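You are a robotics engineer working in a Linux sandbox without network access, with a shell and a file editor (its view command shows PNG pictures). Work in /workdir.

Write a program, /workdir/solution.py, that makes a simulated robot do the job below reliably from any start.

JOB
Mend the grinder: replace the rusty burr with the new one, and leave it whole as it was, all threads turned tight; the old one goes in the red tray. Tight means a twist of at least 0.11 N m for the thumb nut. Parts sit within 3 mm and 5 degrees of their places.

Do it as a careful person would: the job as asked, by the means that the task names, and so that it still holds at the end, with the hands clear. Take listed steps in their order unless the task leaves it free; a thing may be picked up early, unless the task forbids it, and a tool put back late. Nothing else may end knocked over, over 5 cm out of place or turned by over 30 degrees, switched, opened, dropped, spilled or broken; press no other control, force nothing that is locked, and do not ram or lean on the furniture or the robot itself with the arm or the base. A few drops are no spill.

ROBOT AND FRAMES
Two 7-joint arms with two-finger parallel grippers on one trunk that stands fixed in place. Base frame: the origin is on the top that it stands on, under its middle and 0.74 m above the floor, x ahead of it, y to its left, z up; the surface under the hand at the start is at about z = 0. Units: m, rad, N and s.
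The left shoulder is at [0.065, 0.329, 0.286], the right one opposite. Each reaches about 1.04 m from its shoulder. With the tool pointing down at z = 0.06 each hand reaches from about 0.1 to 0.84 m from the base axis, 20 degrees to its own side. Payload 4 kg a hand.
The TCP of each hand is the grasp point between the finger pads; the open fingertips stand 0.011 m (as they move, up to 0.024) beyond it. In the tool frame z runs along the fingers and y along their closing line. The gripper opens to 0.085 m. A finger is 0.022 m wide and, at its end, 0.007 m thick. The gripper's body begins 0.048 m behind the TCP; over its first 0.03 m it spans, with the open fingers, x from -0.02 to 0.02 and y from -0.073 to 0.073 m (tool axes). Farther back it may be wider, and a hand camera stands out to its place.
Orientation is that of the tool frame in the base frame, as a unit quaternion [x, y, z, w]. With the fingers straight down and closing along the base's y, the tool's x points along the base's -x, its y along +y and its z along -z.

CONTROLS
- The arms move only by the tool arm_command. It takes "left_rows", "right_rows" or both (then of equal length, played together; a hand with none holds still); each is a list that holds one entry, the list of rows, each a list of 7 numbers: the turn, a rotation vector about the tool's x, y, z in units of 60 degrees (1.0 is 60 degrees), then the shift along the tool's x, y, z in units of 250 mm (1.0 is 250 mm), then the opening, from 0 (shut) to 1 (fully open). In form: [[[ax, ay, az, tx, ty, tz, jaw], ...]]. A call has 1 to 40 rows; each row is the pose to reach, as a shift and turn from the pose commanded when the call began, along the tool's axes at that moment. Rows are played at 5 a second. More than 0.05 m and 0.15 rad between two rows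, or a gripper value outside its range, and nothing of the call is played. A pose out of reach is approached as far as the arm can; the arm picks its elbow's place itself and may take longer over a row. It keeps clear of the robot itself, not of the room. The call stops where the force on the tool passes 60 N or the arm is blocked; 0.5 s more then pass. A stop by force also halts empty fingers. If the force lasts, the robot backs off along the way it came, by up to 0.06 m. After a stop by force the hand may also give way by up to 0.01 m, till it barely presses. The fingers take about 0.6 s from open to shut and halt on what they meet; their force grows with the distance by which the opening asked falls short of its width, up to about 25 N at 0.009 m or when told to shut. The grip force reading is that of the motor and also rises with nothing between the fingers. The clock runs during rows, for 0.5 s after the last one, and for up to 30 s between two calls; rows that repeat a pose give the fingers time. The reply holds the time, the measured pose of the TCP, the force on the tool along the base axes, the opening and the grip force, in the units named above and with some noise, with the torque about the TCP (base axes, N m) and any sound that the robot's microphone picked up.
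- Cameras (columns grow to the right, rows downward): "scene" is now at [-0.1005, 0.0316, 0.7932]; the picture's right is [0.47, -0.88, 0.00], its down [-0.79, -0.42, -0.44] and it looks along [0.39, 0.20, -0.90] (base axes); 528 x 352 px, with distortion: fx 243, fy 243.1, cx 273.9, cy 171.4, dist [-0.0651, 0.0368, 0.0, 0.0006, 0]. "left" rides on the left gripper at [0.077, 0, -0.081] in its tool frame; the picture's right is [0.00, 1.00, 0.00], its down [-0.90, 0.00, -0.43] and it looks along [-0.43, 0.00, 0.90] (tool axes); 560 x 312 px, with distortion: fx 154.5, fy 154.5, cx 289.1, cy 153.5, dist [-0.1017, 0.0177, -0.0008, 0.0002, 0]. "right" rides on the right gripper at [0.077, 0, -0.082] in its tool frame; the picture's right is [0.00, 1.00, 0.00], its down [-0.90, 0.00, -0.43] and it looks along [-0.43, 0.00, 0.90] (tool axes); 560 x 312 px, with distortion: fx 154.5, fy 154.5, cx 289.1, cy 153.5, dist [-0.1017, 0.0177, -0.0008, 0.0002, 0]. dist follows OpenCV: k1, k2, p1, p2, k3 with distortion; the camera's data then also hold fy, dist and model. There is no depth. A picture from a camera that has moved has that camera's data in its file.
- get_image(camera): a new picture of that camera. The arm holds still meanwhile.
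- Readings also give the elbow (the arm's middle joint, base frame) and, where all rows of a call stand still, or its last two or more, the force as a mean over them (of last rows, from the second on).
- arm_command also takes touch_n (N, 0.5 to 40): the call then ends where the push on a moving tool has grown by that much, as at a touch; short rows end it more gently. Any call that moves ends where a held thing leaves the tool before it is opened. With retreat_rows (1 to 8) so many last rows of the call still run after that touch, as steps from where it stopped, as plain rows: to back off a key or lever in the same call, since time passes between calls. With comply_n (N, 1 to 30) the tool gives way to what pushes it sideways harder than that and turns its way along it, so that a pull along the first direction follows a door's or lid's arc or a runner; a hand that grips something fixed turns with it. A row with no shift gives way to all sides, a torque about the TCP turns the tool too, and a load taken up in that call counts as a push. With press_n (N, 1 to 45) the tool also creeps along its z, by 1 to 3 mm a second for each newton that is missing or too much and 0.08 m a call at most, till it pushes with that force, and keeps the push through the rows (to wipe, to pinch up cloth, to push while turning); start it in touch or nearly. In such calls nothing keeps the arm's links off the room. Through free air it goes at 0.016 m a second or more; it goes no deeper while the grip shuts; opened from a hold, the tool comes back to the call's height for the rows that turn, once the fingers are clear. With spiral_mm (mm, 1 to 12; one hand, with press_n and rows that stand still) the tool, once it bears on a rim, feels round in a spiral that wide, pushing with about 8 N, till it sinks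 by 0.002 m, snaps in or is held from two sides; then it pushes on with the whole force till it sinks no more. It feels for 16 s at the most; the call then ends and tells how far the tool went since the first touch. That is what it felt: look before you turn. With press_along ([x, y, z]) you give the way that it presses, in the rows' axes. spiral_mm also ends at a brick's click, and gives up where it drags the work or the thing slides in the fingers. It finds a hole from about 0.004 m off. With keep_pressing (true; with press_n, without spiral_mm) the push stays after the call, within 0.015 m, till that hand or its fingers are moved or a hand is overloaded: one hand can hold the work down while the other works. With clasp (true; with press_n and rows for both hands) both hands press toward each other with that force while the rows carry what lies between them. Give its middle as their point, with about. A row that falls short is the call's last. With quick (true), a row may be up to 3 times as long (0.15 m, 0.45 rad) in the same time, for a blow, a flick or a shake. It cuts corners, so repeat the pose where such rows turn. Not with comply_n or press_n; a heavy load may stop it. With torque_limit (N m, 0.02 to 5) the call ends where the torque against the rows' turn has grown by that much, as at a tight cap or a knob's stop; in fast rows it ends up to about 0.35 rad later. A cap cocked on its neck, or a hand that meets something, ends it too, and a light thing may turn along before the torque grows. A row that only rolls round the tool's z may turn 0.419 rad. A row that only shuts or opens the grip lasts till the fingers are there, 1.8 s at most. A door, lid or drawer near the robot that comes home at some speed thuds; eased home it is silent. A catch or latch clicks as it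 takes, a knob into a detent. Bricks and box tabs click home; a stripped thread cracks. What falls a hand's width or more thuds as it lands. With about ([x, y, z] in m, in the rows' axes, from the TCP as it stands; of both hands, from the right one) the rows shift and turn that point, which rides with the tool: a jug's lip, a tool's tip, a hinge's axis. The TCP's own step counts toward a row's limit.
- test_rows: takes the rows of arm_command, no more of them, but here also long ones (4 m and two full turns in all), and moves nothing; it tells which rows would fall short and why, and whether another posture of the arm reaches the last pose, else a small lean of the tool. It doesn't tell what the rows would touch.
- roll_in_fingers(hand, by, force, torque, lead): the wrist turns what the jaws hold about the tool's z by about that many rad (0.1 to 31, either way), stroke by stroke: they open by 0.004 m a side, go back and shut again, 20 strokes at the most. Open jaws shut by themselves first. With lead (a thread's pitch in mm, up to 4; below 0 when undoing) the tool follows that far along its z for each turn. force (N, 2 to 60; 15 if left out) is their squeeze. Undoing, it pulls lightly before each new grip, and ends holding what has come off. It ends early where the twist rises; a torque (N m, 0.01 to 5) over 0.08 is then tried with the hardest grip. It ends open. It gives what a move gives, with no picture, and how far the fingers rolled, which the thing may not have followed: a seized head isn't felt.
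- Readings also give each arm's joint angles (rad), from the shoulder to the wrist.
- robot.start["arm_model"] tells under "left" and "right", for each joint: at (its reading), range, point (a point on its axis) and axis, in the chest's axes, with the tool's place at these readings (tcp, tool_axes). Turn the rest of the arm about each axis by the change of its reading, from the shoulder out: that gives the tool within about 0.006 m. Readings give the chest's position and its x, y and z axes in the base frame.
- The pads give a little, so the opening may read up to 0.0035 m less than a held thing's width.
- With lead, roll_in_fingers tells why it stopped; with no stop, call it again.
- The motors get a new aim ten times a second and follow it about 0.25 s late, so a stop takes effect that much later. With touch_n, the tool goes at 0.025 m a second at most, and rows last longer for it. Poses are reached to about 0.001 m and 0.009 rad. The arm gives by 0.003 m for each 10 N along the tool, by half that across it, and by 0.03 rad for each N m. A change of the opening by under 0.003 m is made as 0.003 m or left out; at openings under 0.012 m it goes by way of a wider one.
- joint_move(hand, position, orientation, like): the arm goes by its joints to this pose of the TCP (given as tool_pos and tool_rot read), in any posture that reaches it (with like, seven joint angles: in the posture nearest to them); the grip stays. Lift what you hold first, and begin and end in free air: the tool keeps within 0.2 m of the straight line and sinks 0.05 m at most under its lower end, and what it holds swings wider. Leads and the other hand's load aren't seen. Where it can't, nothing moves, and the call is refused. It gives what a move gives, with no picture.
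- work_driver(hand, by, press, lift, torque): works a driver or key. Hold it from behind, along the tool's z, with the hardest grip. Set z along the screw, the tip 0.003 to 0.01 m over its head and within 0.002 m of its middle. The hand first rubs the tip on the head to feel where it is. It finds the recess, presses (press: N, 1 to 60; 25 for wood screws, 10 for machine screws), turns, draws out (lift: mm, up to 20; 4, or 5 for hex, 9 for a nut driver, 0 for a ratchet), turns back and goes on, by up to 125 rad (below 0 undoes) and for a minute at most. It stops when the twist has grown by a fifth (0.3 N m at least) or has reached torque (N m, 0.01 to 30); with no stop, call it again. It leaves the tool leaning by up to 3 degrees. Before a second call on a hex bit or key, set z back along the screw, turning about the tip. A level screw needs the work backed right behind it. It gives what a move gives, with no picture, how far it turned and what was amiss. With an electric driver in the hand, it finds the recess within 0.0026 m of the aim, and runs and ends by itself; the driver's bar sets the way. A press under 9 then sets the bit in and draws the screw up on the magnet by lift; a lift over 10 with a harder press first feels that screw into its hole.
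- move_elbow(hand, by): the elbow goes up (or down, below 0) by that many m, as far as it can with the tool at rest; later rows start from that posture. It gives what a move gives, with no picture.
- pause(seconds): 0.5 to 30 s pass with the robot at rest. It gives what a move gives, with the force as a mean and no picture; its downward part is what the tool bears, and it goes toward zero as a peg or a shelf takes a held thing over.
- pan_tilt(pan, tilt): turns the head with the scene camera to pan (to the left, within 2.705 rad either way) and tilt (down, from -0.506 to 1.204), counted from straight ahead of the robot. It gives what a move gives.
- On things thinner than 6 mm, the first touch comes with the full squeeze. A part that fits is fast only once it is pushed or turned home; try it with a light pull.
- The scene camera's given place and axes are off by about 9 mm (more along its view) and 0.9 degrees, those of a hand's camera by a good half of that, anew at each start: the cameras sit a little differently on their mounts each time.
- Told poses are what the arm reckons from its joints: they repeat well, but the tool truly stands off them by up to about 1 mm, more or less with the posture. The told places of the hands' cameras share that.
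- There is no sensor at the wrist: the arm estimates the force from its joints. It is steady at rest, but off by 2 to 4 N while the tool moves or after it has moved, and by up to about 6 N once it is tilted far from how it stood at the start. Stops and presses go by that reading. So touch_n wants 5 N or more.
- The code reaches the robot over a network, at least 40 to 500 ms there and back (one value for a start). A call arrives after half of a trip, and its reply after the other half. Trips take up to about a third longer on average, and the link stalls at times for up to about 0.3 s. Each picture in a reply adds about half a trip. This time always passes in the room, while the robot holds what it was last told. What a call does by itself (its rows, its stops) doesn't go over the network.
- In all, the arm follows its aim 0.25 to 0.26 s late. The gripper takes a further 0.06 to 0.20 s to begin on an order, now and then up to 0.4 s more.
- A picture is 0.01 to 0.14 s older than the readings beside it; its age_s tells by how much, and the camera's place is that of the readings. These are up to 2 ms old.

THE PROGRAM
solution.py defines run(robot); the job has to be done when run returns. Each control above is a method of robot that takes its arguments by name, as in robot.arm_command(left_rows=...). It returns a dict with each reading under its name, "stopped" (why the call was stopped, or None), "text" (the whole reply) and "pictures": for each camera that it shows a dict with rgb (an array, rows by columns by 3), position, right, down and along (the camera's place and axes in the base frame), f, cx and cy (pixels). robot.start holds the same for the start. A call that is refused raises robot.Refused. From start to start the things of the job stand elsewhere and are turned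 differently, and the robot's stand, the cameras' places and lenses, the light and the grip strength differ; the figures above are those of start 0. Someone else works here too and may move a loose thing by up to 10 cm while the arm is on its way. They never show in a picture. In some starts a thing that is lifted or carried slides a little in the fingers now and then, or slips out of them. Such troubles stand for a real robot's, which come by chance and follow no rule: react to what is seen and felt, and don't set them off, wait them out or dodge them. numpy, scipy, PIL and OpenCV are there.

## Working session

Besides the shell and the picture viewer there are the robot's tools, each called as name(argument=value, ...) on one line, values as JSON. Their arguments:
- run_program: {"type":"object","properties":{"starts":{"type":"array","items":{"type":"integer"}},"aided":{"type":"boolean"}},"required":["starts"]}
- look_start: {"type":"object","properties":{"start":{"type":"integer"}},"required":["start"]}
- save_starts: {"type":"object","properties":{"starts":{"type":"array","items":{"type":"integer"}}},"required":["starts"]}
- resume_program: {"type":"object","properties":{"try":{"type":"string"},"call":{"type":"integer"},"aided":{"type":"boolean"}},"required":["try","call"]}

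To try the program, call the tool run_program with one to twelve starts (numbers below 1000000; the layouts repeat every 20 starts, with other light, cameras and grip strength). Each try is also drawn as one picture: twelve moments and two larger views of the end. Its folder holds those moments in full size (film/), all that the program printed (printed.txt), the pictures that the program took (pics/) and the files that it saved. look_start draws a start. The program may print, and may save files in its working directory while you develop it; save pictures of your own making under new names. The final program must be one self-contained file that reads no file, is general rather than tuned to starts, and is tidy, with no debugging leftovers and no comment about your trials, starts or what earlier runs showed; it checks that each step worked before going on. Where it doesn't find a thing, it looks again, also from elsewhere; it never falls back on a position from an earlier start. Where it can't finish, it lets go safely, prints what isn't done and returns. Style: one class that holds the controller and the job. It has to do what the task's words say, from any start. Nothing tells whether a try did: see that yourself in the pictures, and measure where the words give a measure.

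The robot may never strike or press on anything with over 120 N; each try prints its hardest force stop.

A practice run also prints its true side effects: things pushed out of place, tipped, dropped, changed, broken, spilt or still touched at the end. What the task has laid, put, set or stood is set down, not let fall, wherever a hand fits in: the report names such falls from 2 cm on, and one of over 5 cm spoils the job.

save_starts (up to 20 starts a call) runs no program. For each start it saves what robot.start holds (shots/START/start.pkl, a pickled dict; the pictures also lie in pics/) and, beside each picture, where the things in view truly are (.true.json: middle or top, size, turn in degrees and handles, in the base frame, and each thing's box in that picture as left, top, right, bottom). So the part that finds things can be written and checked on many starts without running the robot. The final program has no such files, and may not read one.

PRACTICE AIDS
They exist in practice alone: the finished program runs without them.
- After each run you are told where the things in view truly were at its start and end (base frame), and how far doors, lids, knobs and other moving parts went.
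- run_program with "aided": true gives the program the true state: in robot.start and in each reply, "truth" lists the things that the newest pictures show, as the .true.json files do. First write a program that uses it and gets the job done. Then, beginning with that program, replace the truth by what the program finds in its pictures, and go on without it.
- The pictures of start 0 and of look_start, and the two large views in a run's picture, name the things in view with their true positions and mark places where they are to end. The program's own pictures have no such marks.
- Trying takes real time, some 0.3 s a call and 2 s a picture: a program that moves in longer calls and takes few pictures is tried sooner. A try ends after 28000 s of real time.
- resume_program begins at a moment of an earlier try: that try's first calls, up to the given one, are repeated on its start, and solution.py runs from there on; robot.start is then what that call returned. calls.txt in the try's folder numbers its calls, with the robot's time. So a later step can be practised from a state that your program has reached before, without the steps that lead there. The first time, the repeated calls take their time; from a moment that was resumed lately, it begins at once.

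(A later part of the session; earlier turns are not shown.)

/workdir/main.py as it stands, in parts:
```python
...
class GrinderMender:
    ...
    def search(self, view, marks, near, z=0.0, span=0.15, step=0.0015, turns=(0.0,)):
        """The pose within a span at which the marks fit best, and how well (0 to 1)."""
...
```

```bash
cd /workdir && cat dbg.py x1.py lg.sh ed.py && ls runs | tail -30 && grep -h "HUNT hopper" runs/024_*/log.txt | cut -c1-220 | head -40
```

```text
# ======================= development wrapper =======================
import time as _time, traceback as _tb
np.set_printoptions(precision=4, suppress=True, linewidth=200)
_TN = {"thumb nut": "thumb nut", "crank": "mill crank", "cover": "hopper cover", "hopper": "mill hopper",
       "ring burr": "ring burr", "rusty burr": "rusty burr", "new burr": "new burr"}
_LOG = open("log.txt", "w")
def _log(self, *a, loud=False):
    s = "%6.1f " % self.reading.get("time", 0) + " ".join(str(x) for x in a)
    _LOG.write(s + "\n"); _LOG.flush()
    if loud: print(s)
def _truth(self, name):
    for t in _LAST[0].get("truth") or []:
        if t["name"] == name: return t
def _fmt(x):
    if isinstance(x, Record): return getattr(x, "name", "rec")
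    if isinstance(x, np.ndarray) and x.ndim > 1: return "arr"
    if isinstance(x, (tuple, list)): return "(" + ", ".join(_fmt(y) for y in x) + ")"
    if isinstance(x, (float, np.floating)): return "%.4f" % x
    if callable(x): return x.__name__
    return str(x)
def _wrap(name, post=None, pre=True):
    f = getattr(GrinderMender, name)
    def g(self, *a, **k):
        if pre: _log(self, ">", name, _fmt(a), k or "")
        r = f(self, *a, **k)
        if post: post(self, r, *a, **k)
        return r
    g.__name__ = name
    setattr(GrinderMender, name, g)
def _ret(name):
    return lambda self, r, *a, **k: _log(self, "  <", name, _fmt(r))
_NPIC = [0]
def _p_look(self, r, *a, **k):
    _NPIC[0] += 1
    _log(self, "  look", _NPIC[0], r.camera, "here", self.here, "joints", np.round(self.joints, 2))
    if self.held:
        t = _truth(self, _TN[self.held.name])
        if t and not hasattr(self.held, "tilt"):
            _log(self, "  LOAD", t["centre"], t.get("tilt"), t["foot_top_z"], "gap %.4f" % self.gap)
        elif t:
            c = np.array(t["centre"]); yaw = self.here[3]; p = self.held
            foot = self.here[:3] - (p.ahead + p.off) * heading(yaw) - p.aside * heading(yaw + math.pi / 2) + p.middle * heading(yaw - p.turn)
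            d = c - foot
            _log(self, "  INHAND", p.name, "ahead %.1f aside %.1f foot %.1f tilt %s gap %.4f" % (1000 * d @ heading(yaw), 1000 * d @ heading(yaw + math.pi / 2), 1000 * (t["foot_top_z"][0] - self.here[2] + p.hold), t.get("tilt"), self.gap),
                 "yawerr %.1f" % math.degrees(wrap(math.radians(t["yaw"]) - yaw + p.turn)) if p is self.crank else "")
def _p_mill(self, r, *a, **k):
    t = _truth(self, "coffee grinder")
    _log(self, "  MILL", self.mill, *(["err mm", np.round(1000 * (self.mill[:2] - t["centre"][:2]), 1), "deg %.1f" % math.degrees(wrap(self.mill[2] - math.radians(t["yaw"])))] if t else []))
def _p_part(self, r, part):
    t = _truth(self, _TN[part.name])
    _log(self, "  PART", part.name, r, part.pose, *(["err mm", np.round(1000 * (self.middle(part) - t["centre"][:2]), 1), "tilt", t.get("tilt"), "deg %.1f" % math.degrees(wrap(part.pose[2] - math.radians(t["yaw"])))] if t else []))
def _p_stock(self, r, reading, goal=None, yaw=None):
    h = self.hand
    txt = reading["text"]
    extra = [l for l in txt.split("\n") if not l.startswith(("left_", "right_", "time", "chest", "head", "truth"))]
    _log(self, "    @", self.here, "ok" if r else "NO", "F", np.round(reading[h + "_ft_force"], 1), "gap %.4f" % self.gap, "q", np.round(self.joints, 2),
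         "" if r or goal is None else "goal %s" % goal, reading.get("stopped") or "", " | ".join(extra)[:260] if not r else "")
_wrap("look", _p_look, pre=False)
_wrap("locate_mill", _p_mill); _wrap("calibrate", lambda s, r: (_p_mill(s, r), _log(s, "mount", s.mounts[s.hand])))
_wrap("locate_part", _p_part)
def _p_ident(self, r, view, part, near, span):
    t = _truth(self, _TN[part.name])
    _log(self, "  IDENT", part.name, "near", np.round(near, 3), " ; ".join("%.2f %s z%.3f t%.0f" % (x.score, np.round(x.pose, 3), x.z, math.degrees(x.tilt)) for x in r[:3]),
         "TRUE", t and (t["centre"], t.get("tilt"), t["yaw"], t["foot_top_z"]))
_wrap("identify", _p_ident, pre=False)
def _p_hunt(self, r, part):
    t = _truth(self, _TN[part.name])
    ok = t and part.pose is not None and norm(self.laid(part, part, np.array([part.middle, 0, np.ptp(part.hull[:, 2]) / 2]))[:2] - t["centre"][:2]) < 0.008 and abs(abs(math.degrees(part.tilt)) - t.get("tilt", 0)) < 20
    _log(self, "HUNT", part.name, None if part.pose is None else np.round(part.pose, 3), part.z, "tilt %.0f" % math.degrees(part.tilt), "true", t and (t["centre"], t.get("tilt")), loud=not ok)
_wrap("hunt", _p_hunt)
_ts = GrinderMender.take_stock
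def _take_stock(self, reading, goal=None, yaw=None):
    try:
        r = _ts(self, reading, goal, yaw)
    except LookupError:
        _p_stock(self, False, reading, goal, yaw); raise
    _p_stock(self, r, reading, goal, yaw)
    if "leant" in reading["text"] or "would meet" in reading["text"]:
        _log(self, "WARN", [l for l in reading["text"].split("\n") if "leant" in l or "would meet" in l][0][:150], loud=True)
    return r
GrinderMender.take_stock = _take_stock
_po = GrinderMender.poised
def _poised(self, path, sway=0.9):
    r = _po(self, path, sway)
    if r < len(path): _log(self, "  unpoised at", r, "of", len(path), path[r], sway)
    return r
GrinderMender.poised = _poised
for _n in ("search", "measure", "solve_mount", "shows_on_mill", "stroke_range", "free_spot", "lower", "nut_is_free", "choose_hand", "put_on", "tighten", "feel_nut", "is_bare", "joint_move", "land", "seize", "clearance", "take_upright", "scrap", "build_in", "screw_on"):
    _wrap(_n, _ret(_n), pre=_n in ("put_on", "tighten", "seize", "take_upright", "scrap", "build_in", "screw_on"))
for _n in ("grasp", "pull_off", "lay_aside", "set_right", "look_down", "unscrew", "recover", "feel_for_hole", "swing_to", "stow", "change_hands", "fetch_across", "withdraw", "locate_tray", "set_down"):
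    _wrap(_n)
_wrap("shift", lambda s, r, part, deliver: _log(s, "done", part.name, deliver.__name__))
_pin = GrinderMender.pinches
def _pinches(self, part):
    r = sorted(_pin(self, part), key=lambda p: p.effort)
    _log(self, "  PINCH", len(r), *["%.1f %s lean %.2f w %.3f" % (p.effort, p.grip, p.lean, p.width) for p in r[:1]])
    return r
GrinderMender.pinches = _pinches
_LAST = [{}]
class _Proxy:
    def __init__(self, robot): self._r = robot
    def __getattr__(self, k): return getattr(self._r, k)
    def get_image(self, **k):
        _LAST[0] = self._r.get_image(**k)
        return _LAST[0]
def run(robot):
    m = GrinderMender(_Proxy(robot))
    try:
        m.run()
    except Exception:
        _log(m, _tb.format_exc(), loud=True)
    _log(m, "end; cpu %.0f" % _time.process_time(), m.hand, loud=True)

# ---- drop experiment: every part is let fall once on its way out
_lay = GrinderMender.lay_aside
_DROPPED = set()
def _drop(self, part):
    spot, yaw = self.free_spot(part)
    over = self.gripping(part, spot, OVER_MILL, yaw)
    way = self.mill[:2] - spot[:2]; way = np.r_[way / norm(way), 0, 0, 0]
    self.travel(over + 0.05 * way)
    path = self.steps([over - 0.04 * way], 0.03)
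    rows = [[0., 0., 0., *map(float, (p[:3] - self.here[:3]) @ self.axes / 0.25), (part.width + 0.006) / JAW_SPAN] for p in path]
    self.held = None; self.opening = part.width + 0.006
    self.take_stock(self.robot.arm_command(**{self.hand + "_rows": [rows]}), path[-1])
    raise LookupError("dropped " + part.name)
def _once(f):
    def g(self, part):
        if part.name not in _DROPPED:
            _DROPPED.add(part.name); _drop(self, part)
        return f(self, part)
    g.__name__ = f.__name__
    return g
for _n in ("lay_aside", "scrap", "build_in"):
    setattr(GrinderMender, _n, _once(getattr(GrinderMender, _n)))
_tu = GrinderMender.take_upright
_FORCED = []
def _take(self, part):
    if part is self.cover and part.pose is not None and not _FORCED and norm(part.pose[:2] - self.arms[OTHER[self.hand]].shoulder[:2]) < 0.6:
        _FORCED.append(1); _log(self, "forced across", loud=True)
        raise RuntimeError("forced")
    return _tu(self, part)
GrinderMender.take_upright = _take
#!/bin/bash
# lg.sh run t0 t1 [grep -v pattern]
awk -v a=$2 -v b=$3 '$1+0>=a && $1+0<=b' runs/$1/log.txt | grep -v -E "${4:-< (search|measure|clearance|stroke_range)}" | sed -E 's/ +/ /g; s/\[ /[/g; s/ \]/]/g' | cut -c1-${W:-210}
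s=open('main.py').read()
def rep(a,b,n=1):
    global s
    assert s.count(a)==n,(s.count(a),a)
    s=s.replace(a,b)
def save(): open('main.py','w').write(s)
022_start17
022_start18
022_start19
022_start3
022_start8
022_start9
023_start0
023_start1
023_start10
023_start12
023_start15
023_start2
023_start3
023_start4
023_start5
023_start6
023_start7
023_start8
024_start1
024_start10
024_start11
024_start12
024_start13
024_start14
024_start3
024_start4
024_start5
024_start7
024_start8
024_start9
 576.1 HUNT hopper [0.243 0.096 0.   ] 0.0 tilt 0 true ([0.242, 0.095, 0.023], 0)
 589.0 HUNT hopper [ 0.332 -0.212  1.518] 0.0 tilt 68 true ([0.352, -0.213, 0.036], 67)
 621.5 HUNT hopper [ 0.42  -0.111  0.   ] 0.0 tilt 0 true ([0.416, -0.111, 0.023], 0)
 442.0 HUNT hopper [ 0.358 -0.506  0.   ] 0.0 tilt 0 true ([0.358, -0.506, 0.023], 0)
 394.3 HUNT hopper [ 0.358 -0.185  0.   ] 0.0 tilt 0 true ([0.358, -0.185, 0.023], 0)
 479.2 HUNT hopper [ 0.341 -0.157  0.   ] 0.0 tilt 0 true ([0.34, -0.159, 0.023], 0)
 522.7 HUNT hopper [ 0.137 -0.189  0.   ] 0.0 tilt 0 true ([0.135, -0.187, 0.023], 0)
 451.6 HUNT hopper [0.407 0.178 0.   ] 0.0 tilt 0 true ([0.408, 0.179, 0.023], 0)
 670.0 HUNT hopper [0.35  0.044 1.676] 0.0 tilt 68 true ([0.372, 0.044, 0.036], 67)
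 712.8 HUNT hopper [0.302 0.089 0.   ] 0.0 tilt 0 true ([0.301, 0.088, 0.023], 0)
```

```bash
cd /workdir && grep -n "pull_off" runs/024_start5/log.txt | head; grep -h -A3 "> pull_off" runs/023_start*/log.txt | grep -B1 -A0 "@" | grep -v "^--" | awk 'NR<=60' | sed -E 's/ +/ /g' | cut -c1-170
```

```text
159: 166.8 > pull_off (thumb nut) 
264: 246.8 > pull_off (crank) 
365: 349.9 > pull_off (cover) 
538: 507.2 > pull_off (hopper) 
614: 561.0 > pull_off (ring burr) 
684: 609.9 > pull_off (rusty burr) 
 184.5 > pull_off (thumb nut) 
 185.7 @ [0.2519 0.2637 0.2022 6.4087 0. ] ok F [ 0.2 1.4 -2.7] gap 0.0268 q [ 1.06 0.9 -0.54 0.89 0.42 1.43 1.79] 
 185.7 < free_spot ([0.18 0.07 5.6328], 5.6328)
 188.7 @ [0.1984 0.1162 0.2171 5.6328 0. ] ok F [-0.2 2.2 -0.5] gap 0.0268 q [ 0.98 0.5 -0.44 1.56 0.22 1.14 1.02] 
 233.2 > pull_off (crank) 
 234.7 @ [0.2516 0.2652 0.1899 4.1187 0. ] ok F [-0.7 0.7 -0.8] gap 0.0232 q [ 1.2 0.86 -0.15 0.91 0.11 1.37 -0.35] 
 234.7 < free_spot ([0.3758 0.093 3.7127], 3.7127)
 236.9 @ [0.3471 0.1326 0.2152 3.7127 0. ] ok F [ 1.2 1.6 -0.6] gap 0.0232 q [ 0.97 0.63 -0.08 1.27 0.04 1.24 -0.47] 
 374.6 > pull_off (cover) 
 376.8 @ [0.2523 0.2645 0.1999 4.6081 0. ] ok F [-0.5 2.3 -1.2] gap 0.0240 q [ 1.15 0.87 -0.26 0.88 0.2 1.41 0.1 ] 
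 376.8 < free_spot ([ 0.24 -0.01 4.2145], 4.2145)
 379.4 @ [0.2423 0.0394 0.2262 4.2145 0. ] ok F [ 0.7 2.5 -1.9] gap 0.0236 q [ 0.94 0.34 -0.23 1.73 0.08 1.08 -0.12] 
 425.4 > pull_off (hopper) 
 428.5 @ [0.2929 0.2517 0.2251 4.4082 0. ] ok F [ 0.7 0.8 -1.9] gap 0.0040 q [ 1.16 0.84 -0.08 0.83 0.06 1.47 0.05] 
 428.5 < free_spot ([ 0.38 -0.05 3.873], 3.8730)
 431.8 @ [ 0.3895 -0.0363 0.2502 3.873 0. ] ok F [ 0. 2.3 -2. ] gap 0.0040 q [ 0.77 0.36 0.06 1.6 -0.03 1.18 0.04] 
 481.7 > pull_off (ring burr) 
 485.0 @ [0.2531 0.2602 0.2006 5.0083 0.5236] ok F [ 1.5 1.3 -1.3] gap 0.0508 q [ 0.73 0.67 -0.58 1.52 -0. 0.63 0.74] 
 485.0 < free_spot ([0.12 0.13 5.3926], 5.3926)
 487.6 @ [0.1568 0.1626 0.2266 5.3926 0.5236] ok F [ 0.6 1.2 -3.1] gap 0.0508 q [ 0.5 0.54 -0.86 1.77 -0.06 0.7 1.06] 
 540.2 > pull_off (rusty burr) 
 543.6 @ [0.2538 0.259 0.2139 5.0078 0.5236] ok F [ 0.6 1. -2.2] gap 0.0176 q [ 1.06 0.58 -0.01 1.52 -0.54 0.74 1.14] 
 543.6 < free_spot ([ 0.44 -0.13 4.8377], 4.8377)
 547.9 @ [ 0.4193 -0.0917 0.2397 4.8377 0.5236] ok F [ 0.2 0.5 -2.8] gap 0.0176 q [ 0.31 0.31 0.12 1.86 -0.66 1.04 1.87] 
 165.2 > pull_off (thumb nut) 
 166.2 @ [0.5564 0.0929 0.2011 4.6866 0. ] ok F [0.4 0.5 0.5] gap 0.0265 q [ 0.74 0.69 0.56 1.29 -0.36 1.26 -1.72] 
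 166.2 < free_spot ([0.46 0.27 3.7861], 3.7861)
 169.1 @ [0.4838 0.2256 0.2171 3.7861 0. ] ok F [0.2 0.2 1.1] gap 0.0265 q [ 0.52 0.4 0.38 1.69 -0.16 1.09 -0.73] 
 212.8 > pull_off (crank) 
 214.2 @ [0.5564 0.0907 0.1884 3.5067 0. ] ok F [-0.1 0.5 -0.1] gap 0.0232 q [ 0.59 0.67 0.26 1.3 -0.16 1.19 -0.7 ] 
 214.2 < free_spot ([ 0.4583 -0.0884 2.6941], 2.6941)
 216.9 @ [ 0.4831 -0.0444 0.2158 2.6941 0. ] ok F [ 1.2 -0.1 0.2] gap 0.0232 q [ 0.74 0.68 0.04 1.18 -0.03 1.29 -0.26] 
 375.4 > pull_off (cover) 
 377.4 @ [0.557 0.0924 0.1999 2.8864 0. ] ok F [ 0.8 -0.4 1. ] gap 0.0239 q [ 0.49 0.65 0.08 1.28 -0.06 1.21 -0.15] 
 377.4 < free_spot ([0.6 0.29 3.0634], 3.0634)
 379.6 @ [0.5902 0.2415 0.2254 3.0634 0. ] ok F [ 0. -1.3 0.4] gap 0.0239 q [ 0.25 0.6 0.16 1.29 -0.1 1.25 -0.01] 
 424.0 > pull_off (hopper) 
 427.7 @ [0.5378 0.0516 0.2243 2.6875 0. ] ok F [-0.7 0.7 0.6] gap 0.0043 q [ 0.55 0.64 0.04 1.22 -0.03 1.28 -0.05] 
 191.8 > pull_off (thumb nut) 
 193.1 @ [ 0.3486 -0.0877 0.2025 4.1671 0. ] ok F [-0.2 -0.2 0.3] gap 0.0264 q [ 1.34 0.61 0.63 1.46 -0.37 1.2 -1.68] 
 193.1 < free_spot ([ 0.16 -0.17 2.1641], 2.1641)
 198.2 @ [ 0.2056 -0.1504 0.2169 2.1641 0. ] ok F [ 1. 2.2 -0.1] gap 0.0264 q [ 1.35 0.53 0.12 1.44 -0.06 1.17 -0.25] 
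 245.9 > pull_off (crank) 
 247.6 @ [ 0.3481 -0.087 0.1894 1.1567 0. ] ok F [-1.4 0.2 -0.7] gap 0.0232 q [ 0.93 0.57 -0.06 1.47 0.04 1.11 0.99] 
 247.6 < free_spot ([ 0.3734 0.152 -1.4149], 1.7267)
 250.3 @ [0.368 0.1031 0.216 1.7267 0. ] ok F [-0.6 -0.5 -1.3] gap 0.0232 q [ 0.69 0.28 0.08 1.85 -0.02 1.02 0.8 ] 
 910.1 > pull_off (cover) 
 912.5 @ [ 0.3481 -0.0871 0.199 2.5671 0. ] ok F [-0.4 0.5 -1.3] gap 0.0237 q [ 1.06 0.56 0.16 1.46 -0.09 1.13 -0.32] 
 912.5 < free_spot ([ 0.14 -0.09 1.3543], 1.3543)
 916.1 @ [ 0.1894 -0.0883 0.226 1.3543 0. ] ok F [ 0.3 -1.2 -1.2] gap 0.0237 q [ 1.16 0.39 -0.16 1.65 0.07 1.11 0.45] 
1001.9 > pull_off (hopper) 
1005.9 @ [ 0.3052 -0.0965 0.2242 1.7675 0. ] ok F [-0.5 -0.9 -1.4] gap 0.0032 q [ 1.06 0.5 0.03 1.47 -0.02 1.18 0.35] 
1005.9 < free_spot ([0.22 0.03 1.2508], 1.2508)
1008.3 @ [0.2152 0.0104 0.2514 1.2508 0. ] ok F [ 0.5 -2.1 -1.2] gap 0.0032 q [ 1.02 0.18 -0.12 1.85 0.02 1.12 0.75] 
 165.9 > pull_off (thumb nut) 
 166.9 @ [ 0.3724 -0.0581 0.2012 5.8682 0. ] ok F [-1.4 2. -2. ] gap 0.0269 q [ 0.09 0.53 -0.93 1.76 0.48 1.09 1.56] 
 166.9 < free_spot ([0.18 0.07 5.6336], 5.6336)
 169.6 @ [0.2215 0.0417 0.216 5.6336 0. ] ok F [0.8 3. 0.8] gap 0.0269 q [ 0.55 0.47 -0.87 1.75 0.4 1.12 0.95] 
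 252.6 > pull_off (crank) 
 254.1 @ [ 0.3726 -0.0589 0.1898 4.5163 0. ] ok F [ 0.8 1.1 -2. ] gap 0.0230 q [ 0.71 0.38 -0. 1.8 0. 0.97 0.65] 
```

```bash
cd /workdir && W=230 ./lg.sh 024_start5 595 660; python3 - <<'E'
import glob,re,numpy as np,collections
D=collections.defaultdict(list)
for f in glob.glob('runs/02[0-4]_start*/log.txt'):
    L=open(f).read().split('\n')
    for i,l in enumerate(L):
        m=re.search(r'> pull_off \((.*)\)',l)
        if m:
            def F(s):
                m=re.search(r'F \[(.*?)\] gap ([\d.]+)',s); return (np.array(m.group(1).split(),float),float(m.group(2))) if m else None
            a=[F(x) for x in L[max(i-4,0):i] if F(x)]; b=F(L[i+1])
            if a and b: D[m.group(1)].append((b[0][2]-a[-1][0][2],b[1]-a[-1][1],a[-1][1],a[-1][0][2]))
for k,v in D.items():
    v=np.array(v); print(k,len(v),'dF',np.percentile(v[:,0],[0,5,50,95,100]).round(1),'dgap',np.percentile(v[:,1]*1000,[0,5,50,95,100]).round(1),'gap',np.percentile(v[:,2]*1000,[0,5,50,95,100]).round(1),'F0',np.percentile(v[:,3],[0,5,50,95,100]).round(1))
E
```

```text
 595.0 @ [0.3993 0.0134 0.0377 1.5777 0.5263] NO F [-1.4 2.5 1.6] gap 0.0499 q [0.07 0.8 -0.53 2.1 -0.88 0.14 2.02] goal [0.4 0.0139 0.029 1.5776 0.5236] stopped in row 2 (left hand): the force on the tool changed by as much as wa
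 596.0 @ [0.3996 0.0135 0.0377 1.5777 0.5263] NO F [-1.4 1.8 2.2] gap 0.0499 q [0.07 0.8 -0.53 2.09 -0.88 0.14 2.01] goal [0.4 0.0139 0.029 1.5776 0.5236] stopped in row 1 (left hand): the force on the tool changed by as much as w
 596.0 < lower 0.0087
 596.0 < land 0.0047
 597.0 @ [0.3995 0.0134 0.0376 1.5777 0.5263] ok F [-1.6 1.6 2.1] gap 0.0666 q [0.07 0.8 -0.53 2.09 -0.88 0.14 2.01] 
 598.1 @ [0.3997 0.0138 0.1127 1.5777 0.5263] ok F [-1.1 1.4 -0.5] gap 0.0666 q [0.19 0.56 -0.35 2.06 -0.78 0.4 1.81] 
 598.1 done ring burr lay_aside
 598.1 > shift (rusty burr, scrap) 
 598.1 > grasp (rusty burr) 
 598.1 > take_upright (rusty burr) 
 598.1 > locate_mill (rusty burr) 
 600.7 @ [0.2368 0.0499 0.2395 1.2074 0.5236] ok F [-0.7 -0.6 -0.2] gap 0.0346 q [0.22 0.07 -0.33 2.19 -0.64 0.9 1.8] 
 600.7 look 42 left here [0.2368 0.0499 0.2395 1.2074 0.5236] joints [0.22 0.07 -0.33 2.19 -0.64 0.9 1.8]
 600.7 MILL [0.2177 -0.0011 5.1772] err mm [1.7 -0.1] deg -0.4
 602.6 @ [0.2193 0.0041 0.2398 1.2074 0.5236] ok F [-2.3 -0.2 1.5] gap 0.0346 q [0.33 0.1 -0.4 2.15 -0.63 0.8 1.63] 
 602.6 > seize (rusty burr, [0.2198 0.0045 0.127 1.2074 0.5236], [0.2198 0.0045 0.112 1.2074 0.5236]) 
 607.7 @ [0.2208 0.0052 0.1273 1.2074 0.5236] ok F [-0.9 1. 1.9] gap 0.0346 q [0.31 0.41 -0.49 2.33 -0.89 0.37 2.01] 
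 607.7 < lower 0.0003
 608.9 @ [0.2196 0.0048 0.1115 1.2074 0.5236] ok F [-1.5 -1. 1.7] gap 0.0346 q [0.28 0.47 -0.55 2.35 -0.95 0.3 2.08] 
 608.9 < lower -0.0005
 609.9 @ [0.2197 0.0049 0.1117 1.2074 0.5236] ok F [-1.4 -0.6 2.1] gap 0.0176 q [0.28 0.47 -0.55 2.35 -0.95 0.3 2.08] 
 609.9 < seize True
 609.9 < take_upright True
 609.9 > pull_off (rusty burr) 
 613.2 @ [0.2193 0.0044 0.2124 1.2074 0.5236] ok F [-0.4 0.2 -9.4] gap 0.0096 q [0.34 0.16 -0.4 2.2 -0.67 0.71 1.69] 
 613.2 < free_spot ([0.36 -0.13 0.9427], 0.9427)
 615.6 @ [0.3261 -0.0912 0.2386 0.9427 0.5236] ok F [-2.5 0.5 -9.] gap 0.0096 q [0.46 0.5 -0.35 1.6 -0.42 1.03 1.65] 
 617.0 @ [0.3944 -0.1527 0.2412 0.9427 0.5236] ok F [-1.7 0.2 0.9] gap 0.0243 q [0.53 0.7 -0.31 1.24 -0.35 1.18 1.56] 
 617.0 > recover (rusty burr) 
 618.0 @ [0.3942 -0.1525 0.2415 0.9427 0.5236] ok F [-1.8 -0.4 0.3] gap 0.0346 q [0.53 0.69 -0.31 1.24 -0.35 1.18 1.56] 
 618.8 @ [0.3942 -0.1525 0.2415 0.9427 0.5236] ok F [-1.5 -0.5 0.4] gap 0.0346 q [0.53 0.69 -0.31 1.24 -0.35 1.18 1.56] 
 618.8 > grasp (rusty burr) 
 618.8 > hunt (rusty burr) 
 618.8 > look_down ([0.3944 -0.1527], 0.2600) 
 621.5 @ [0.4076 -0.089 0.2599 1.3709 0.] ok F [-0.6 0.6 1.3] gap 0.0346 q [0.86 0.6 -0.03 1.17 0.02 1.37 0.88] 
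 621.5 look 43 left here [0.4076 -0.089 0.2599 1.3709 0.] joints [0.86 0.6 -0.03 1.17 0.02 1.37 0.88]
 621.5 IDENT rusty burr near [0.394 -0.153] 0.55 [0.312 -0.082 0.] z0.000 t0 ; 0.53 [0.288 -0.084 1.937] z0.000 t109 ; 0.48 [0.288 -0.144 0.] z0.000 t0 TRUE ([0.322, -0.095, 0.088], 8, -76.0, [0.067, 0.108])
 621.5 > look_down ([0.3116 -0.0819 0.015], 0.1100) 
 624.7 @ [0.3507 -0.0296 0.1094 0.9125 0.] ok F [-1. 0.8 -0.7] gap 0.0346 q [0.8 0.6 -0.14 1.73 0.11 0.82 1.25] 
 624.7 look 44 left here [0.3507 -0.0296 0.1094 0.9125 0.] joints [0.8 0.6 -0.14 1.73 0.11 0.82 1.25]
 624.7 IDENT rusty burr near [0.312 -0.082 0.008] 0.45 [0.384 -0.052 3.299] z0.000 t109 ; 0.43 [0.386 -0.039 0.] z0.000 t0 ; 0.41 [0.316 -0.113 1.78] z0.000 t109 TRUE ([0.322, -0.095, 0.088], 8, -76.0, [0.067, 0.108])
 624.7 > look_down ([0.5676 -0.0527], 0.2600) 
 629.6 @ [0.5602 0.0111 0.261 1.6885 0.] ok F [-0.5 0.8 0.4] gap 0.0346 q [0.58 0.73 0.04 0.94 -0.02 1.48 0.9] 
 629.6 look 45 left here [0.5602 0.0111 0.261 1.6885 0.] joints [0.58 0.73 0.04 0.94 -0.02 1.48 0.9]
 629.6 IDENT rusty burr near [0.568 -0.053] 0.45 [0.382 -0.15 4.032] z0.000 t109 ; 0.41 [0.37 -0.048 5.864] z0.000 t109 ; 0.40 [0.379 -0.142 0.] z0.000 t0 TRUE ([0.322, -0.095, 0.088], 8, -76.0, [0.067, 0.108])
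 629.6 > look_down ([0.3944 0.0473], 0.2600) 
 633.4 @ [0.3773 0.1104 0.2598 1.8299 0.] ok F [-0.2 0.9 0.2] gap 0.0346 q [0.65 0.24 0.06 1.75 -0.01 1.16 0.72] 
 633.4 look 46 left here [0.3773 0.1104 0.2598 1.8299 0.] joints [0.65 0.24 0.06 1.75 -0.01 1.16 0.72]
 633.4 IDENT rusty burr near [0.394 0.047] 0.47 [0.301 -0.119 0.] z0.000 t0 ; 0.43 [0.304 -0.111 5.393] z0.000 t109 ; 0.43 [0.255 -0.093 3.822] z0.000 t109 TRUE ([0.322, -0.095, 0.088], 8, -76.0, [0.067, 0.108])
 633.4 > look_down ([0.2212 -0.0527], 0.2600) 
 636.4 @ [0.2216 0.0123 0.2598 1.5635 0.] ok F [1. 0.2 0.] gap 0.0346 q [0.96 0.18 -0.17 1.82 0.04 1.14 0.44] 
 636.4 look 47 left here [0.2216 0.0123 0.2598 1.5635 0.] joints [0.96 0.18 -0.17 1.82 0.04 1.14 0.44]
 636.4 IDENT rusty burr near [0.221 -0.053] 0.56 [0.346 -0.103 0.] z0.000 t0 ; 0.55 [0.332 -0.097 1.78] z0.000 t109 ; 0.45 [0.366 -0.045 0.] z0.000 t0 TRUE ([0.322, -0.095, 0.088], 8, -76.0, [0.067, 0.108])
 636.4 > look_down ([0.3462 -0.1034 0.015], 0.1100) 
 639.7 @ [0.348 -0.0382 0.1099 1.548 0.] ok F [-0.8 0.1 0.8] gap 0.0346 q [0.84 0.61 -0.09 1.71 0.07 0.83 0.62] 
 639.7 look 48 left here [0.348 -0.0382 0.1099 1.548 0.] joints [0.84 0.61 -0.09 1.71 0.07 0.83 0.62]
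 639.7 IDENT rusty burr near [0.346 -0.103 0.008] 0.44 [0.357 -0.038 2.042] z0.000 t109 ; 0.42 [0.367 -0.019 0.] z0.000 t0 ; 0.41 [0.32 -0.079 0.] z0.000 t0 TRUE ([0.322, -0.095, 0.088], 8, -76.0, [0.067, 0.108])
 639.7 > look_down ([0.2212 -0.2527], 0.2600) 
 643.1 @ [0.23 -0.1892 0.2593 1.4376 0.] ok F [0.5 0.7 -0.8] gap 0.0346 q [1.18 0.61 -0.14 1.16 0.09 1.38 0.39] 
 643.1 look 49 left here [0.23 -0.1892 0.2593 1.4376 0.] joints [1.18 0.61 -0.14 1.16 0.09 1.38 0.39]
 643.1 IDENT rusty burr near [0.221 -0.253] 0.48 [0.284 -0.16 1.78] z0.000 t109 ; 0.47 [0.415 -0.108 5.707] z0.000 t109 ; 0.47 [0.391 -0.106 0.] z0.000 t0 TRUE ([0.322, -0.095, 0.088], 8, -76.0, [0.067, 0.108])
 643.1 > look_down ([0.3944 -0.3527], 0.2600) 
 645.9 @ [0.3469 -0.1679 0.2606 1.8226 0.5] ok F [-3.2 1. 0.4] gap 0.0346 q [0.83 0.39 -0.18 1.66 -0.17 0.64 0.46] 
 645.9 look 50 left here [0.3469 -0.1679 0.2606 1.8226 0.5] joints [0.83 0.39 -0.18 1.66 -0.17 0.64 0.46]
 645.9 IDENT rusty burr near [0.394 -0.353] 0.25 [0.511 -0.143 4.765] z0.000 t109 ; 0.24 [0.688 -0.273 3.927] z0.000 t109 ; 0.23 [0.501 -0.136 0.] z0.000 t0 TRUE ([0.322, -0.095, 0.088], 8, -76.0, [0.067, 0.108])
 645.9 > look_down ([0.5676 -0.2527], 0.2600) 
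 649.0 @ [0.4435 -0.1087 0.2604 2.2825 0.5] ok F [-1.8 1.3 1.5] gap 0.0346 q [0.89 0.38 0.06 1.67 -0.05 0.6 0.05] 
 649.0 look 51 left here [0.4435 -0.1087 0.2604 2.2825 0.5] joints [0.89 0.38 0.06 1.67 -0.05 0.6 0.05]
 649.0 IDENT rusty burr near [0.568 -0.253] 0.35 [0.488 -0.102 6.126] z0.000 t109 ; 0.33 [0.476 -0.159 2.88] z0.000 t109 ; 0.31 [0.486 -0.117 0.] z0.000 t0 TRUE ([0.322, -0.095, 0.088], 8, -76.0, [0.067, 0.108])
 649.0 look 52 scene here [0.4435 -0.1087 0.2604 2.2825 0.5] joints [0.89 0.38 0.06 1.67 -0.05 0.6 0.05]
 649.0 IDENT rusty burr near [0.394 -0.153] 0.52 [0.355 -0.037 2.042] z0.000 t109 ; 0.50 [0.367 -0.034 0.] z0.000 t0 ; 0.48 [0.404 -0.131 0.] z0.000 t0 TRUE ([0.322, -0.095, 0.088], 8, -76.0, [0.067, 0.108])
 649.0 > look_down ([0.3677 -0.0307 0.0152], 0.1100) 
 659.1 @ [0.3481 0.0326 0.11 1.8692 0.] ok F [0.9 0.2 -0.2] gap 0.0346 q [0.79 0.51 -0.02 1.9 0.02 0.73 0.46] 
 659.1 look 53 left here [0.3481 0.0326 0.11 1.8692 0.] joints [0.79 0.51 -0.02 1.9 0.02 0.73 0.46]
 659.1 IDENT rusty burr near [0.362 -0.034 0.018] 0.45 [0.296 -0.106 0.105] z0.000 t109 ; 0.38 [0.277 -0.112 0.] z0.000 t0 ; 0.38 [0.36 -0.039 0.] z0.000 t0 TRUE ([0.322, -0.095, 0.088], 8, -76.0, [0.067, 0.108])
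 659.1 > look_down ([0.2977 -0.1567 0.0152], 0.1100) 
thumb nut 57 dF [-2.6 -1.4 -0.2  1.5  2.4] dgap [0. 0. 0. 0. 0.] gap [25.8 25.9 26.5 26.9 27. ] F0 [-3.8 -3.  -1.2  0.8  1.9]
crank 50 dF [-5.4 -4.4 -2.   0.2  1. ] dgap [0. 0. 0. 0. 0.] gap [23.  23.  23.2 23.3 23.3] F0 [-2.7 -1.5  0.7  3.3  4.9]
cover 43 dF [-6.4 -4.6 -2.7 -1.1  0. ] dgap [-23.6   0.    0.    0.    0. ] gap [23.  23.2 23.7 24.  24.2] F0 [-2.5 -1.1  1.   2.4  4.3]
hopper 42 dF [-5.3 -4.9 -2.2 -0.1  0.6] dgap [-0.4  0.   0.   0.   0. ] gap [3.  3.2 4.1 4.5 4.6] F0 [-2.7 -1.9  0.3  2.1  3.2]
ring burr 36 dF [-6.9 -5.2 -2.2 -0.4 -0.2] dgap [0. 0. 0. 0. 0.] gap [49.9 50.  50.7 50.9 50.9] F0 [-3.3 -2.1  0.4  2.6  3.5]
rusty burr 35 dF [-11.5  -4.6  -2.4  -0.3   0.8] dgap [-8.  -0.6  0.   0.   0. ] gap [17.2 17.2 17.6 18.  18. ] F0 [-1.9 -1.2  0.8  2.3  2.6]
```

```bash
cd /workdir && cat runs/02[0-4]_start*/log.txt | grep " NO F" | sed -E 's/.*goal \[[^]]*\]//; s/.* q \[[^]]*\]//' | sed -E 's/[0-9.]+/N/g; s/left|right/H/g' | cut -c1-150 | sort | uniq -c | sort -rn | head -30; grep -l "passe\|60 N" runs/02[0-4]_start*/log.txt
```

```text
    922  stopped in row N (H hand): the force on the tool changed by as much as was asked; the commanded pose now lies on the row's line, as far along as the 
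     90   H hand out of reach, approached as far as the arm can: row N
     69   H hand out of reach, approached as far as the arm can: row N (row N: joint N at its end (N is at the shoulder); short by N m and N rad) | H joints a
     64    
     44  stopped in row N (H hand): the torque grew by the amount asked; the commanded pose is now the measured one H joints allow a turn about the tool's z o
     30   the twist at the wrist rose to the torque asked for fingers rolled: N | strokes: N | stopped: the twist at the wrist rose to the torque asked for
     25   H joints allow a turn about the tool's z of: [N, -N]
     19    fingers rolled: N | strokes: N
     18   H joints allow a turn about the tool's z of: [N, -N] | stops so far: N, the hardest at N N
     16  stopped in row N (H hand): the held thing H the tool; the commanded pose is now the measured one H joints allow a turn about the tool's z of: [N, -N]
     15   H hand out of reach, approached as far as the arm can: row N (row N: the arm would meet the other arm; short by N m and N rad) | H joints allow a tu
     13   H joints allow a turn about the tool's z of: [N, N]
     11  stopped in row N (H hand): the force on the tool passed its limit at N N (the readings are from after the stop); the commanded pose is now the measur
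      9   H hand out of reach, approached as far as the arm can: row N | hardest press of base, trunk or arm so far: N N | stops so far: N
      9   H hand out of reach, approached as far as the arm can: row N (row N: joint N, N at its end (N is at the shoulder); short by N m and N rad) | H joint
      7   
      6   H hand out of reach, approached as far as the arm can: row N (row N: the arm would meet the robot's body; short by N m and N rad) | H joints allow a
      4  stopped in row N (H hand): it sank and bears again, or is held from two sides; the commanded pose is now the measured one H joints allow a turn about
      3  stopped in row N (H hand): the arm was blocked (upper arm on something outside); the commanded pose is now the measured one H joints allow a turn abo
      3  stopped (H hand): the arm was blocked (upper arm on something outside); the commanded pose is now the measured one the H upper arm leant on something
      3   stopped in row N (H hand): it sank and bears again, or is held from two sides; the commanded pose is now the measured one H joints allow a turn abou
      2   H joints allow a turn about the tool's z of: [N, -N] | hardest press of base, trunk or arm so far: N N | stops so far: N
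      2   H hand out of reach, approached as far as the arm can: row N | the H upper arm leant on something, up to N N | hardest press of base, trunk or arm s
      2    N     @ [ N -N  N  N -N ] NO F [N N N] gap N jN -N   
      2    N     @ [ N  N  N  N -N ] NO F [N N N] gap N jN N   
      2    N     @ [ N  N  N  N  -N    ] NO F [N N N] gap N jN -N   
      2    H joints allow a turn about the tool's z of: [N, -N] | the H tool went since the first touch: [N, N, -N]
      1  stopped (H hand): the held thing H the tool; the commanded pose is now the measured one heard: thud | stopped (H hand): the held thing H the tool; th
      1  N     @ [N N N N N] NO F [-N -N -N] gap N jN -N  the twist at the wrist rose to the torque asked for fingers rolled: N | strokes: N | stopped: the tw
      1  N     @ [N N N N N] NO F [ N -N -N] gap N jN -N  the twist at the wrist rose to the torque asked for fingers rolled: N | strokes: N | stopped: the tw
runs/021_start17/log.txt
runs/024_start5/log.txt
```

```bash
cd /workdir && grep -n "PINCH 0" -B3 runs/024_start1/log.txt runs/024_start14/log.txt | cut -c1-260 | head -40
```

```text
runs/024_start1/log.txt-364- 372.9   IDENT crank near [0.448 0.386 0.014] 0.65 [0.533 0.358 2.827] z0.000 t180 ; 0.53 [0.534 0.36  2.827] z0.000 t-147 ; 0.49 [0.535 0.362 2.723] z0.000 t-74 TRUE ([0.489, 0.372, 0.008], 166, 162.0, [-0.021, 0.038])
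runs/024_start1/log.txt-365- 372.9 HUNT crank [0.533 0.358 2.827] 0.0 tilt 180 true ([0.489, 0.372, 0.008], 166)
runs/024_start1/log.txt-366- 372.9 > set_right (crank) 
runs/024_start1/log.txt:367: 372.9   PINCH 0
--
runs/024_start1/log.txt-393- 419.0   IDENT crank near [0.439 0.377 0.014] 0.51 [0.526 0.353 2.827] z0.000 t180 ; 0.49 [0.523 0.356 2.67 ] z0.000 t-74 ; 0.48 [0.523 0.353 2.775] z0.000 t-147 TRUE ([0.489, 0.372, 0.008], 166, 162.0, [-0.021, 0.038])
runs/024_start1/log.txt-394- 419.0 HUNT crank [0.526 0.353 2.827] 0.0 tilt 180 true ([0.489, 0.372, 0.008], 166)
runs/024_start1/log.txt-395- 419.0 > set_right (crank) 
runs/024_start1/log.txt:396: 419.0   PINCH 0
--
runs/024_start14/log.txt-263- 267.8   IDENT crank near [0.207 0.204 0.014] 0.64 [0.269 0.268 3.927] z0.000 t180 ; 0.48 [0.27  0.269 3.927] z0.000 t0 ; 0.41 [0.271 0.268 3.927] z0.000 t147 TRUE ([0.237, 0.235, 0.008], 166, -136.0, [-0.021, 0.038])
runs/024_start14/log.txt-264- 267.8 HUNT crank [0.269 0.268 3.927] 0.0 tilt 180 true ([0.237, 0.235, 0.008], 166)
runs/024_start14/log.txt-265- 267.8 > set_right (crank) 
runs/024_start14/log.txt:266: 267.8   PINCH 0
--
runs/024_start14/log.txt-282- 301.2   IDENT crank near [0.208 0.215 0.023] 0.62 [0.268 0.271 3.875] z0.000 t180 ; 0.49 [0.27  0.271 3.875] z0.000 t0 ; 0.48 [0.068 0.222 6.074] z0.000 t74 TRUE ([0.237, 0.235, 0.008], 166, -136.0, [-0.021, 0.038])
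runs/024_start14/log.txt-283- 301.2 HUNT crank [0.268 0.271 3.875] 0.0 tilt 180 true ([0.237, 0.235, 0.008], 166)
runs/024_start14/log.txt-284- 301.2 > set_right (crank) 
runs/024_start14/log.txt:285: 301.2   PINCH 0
```

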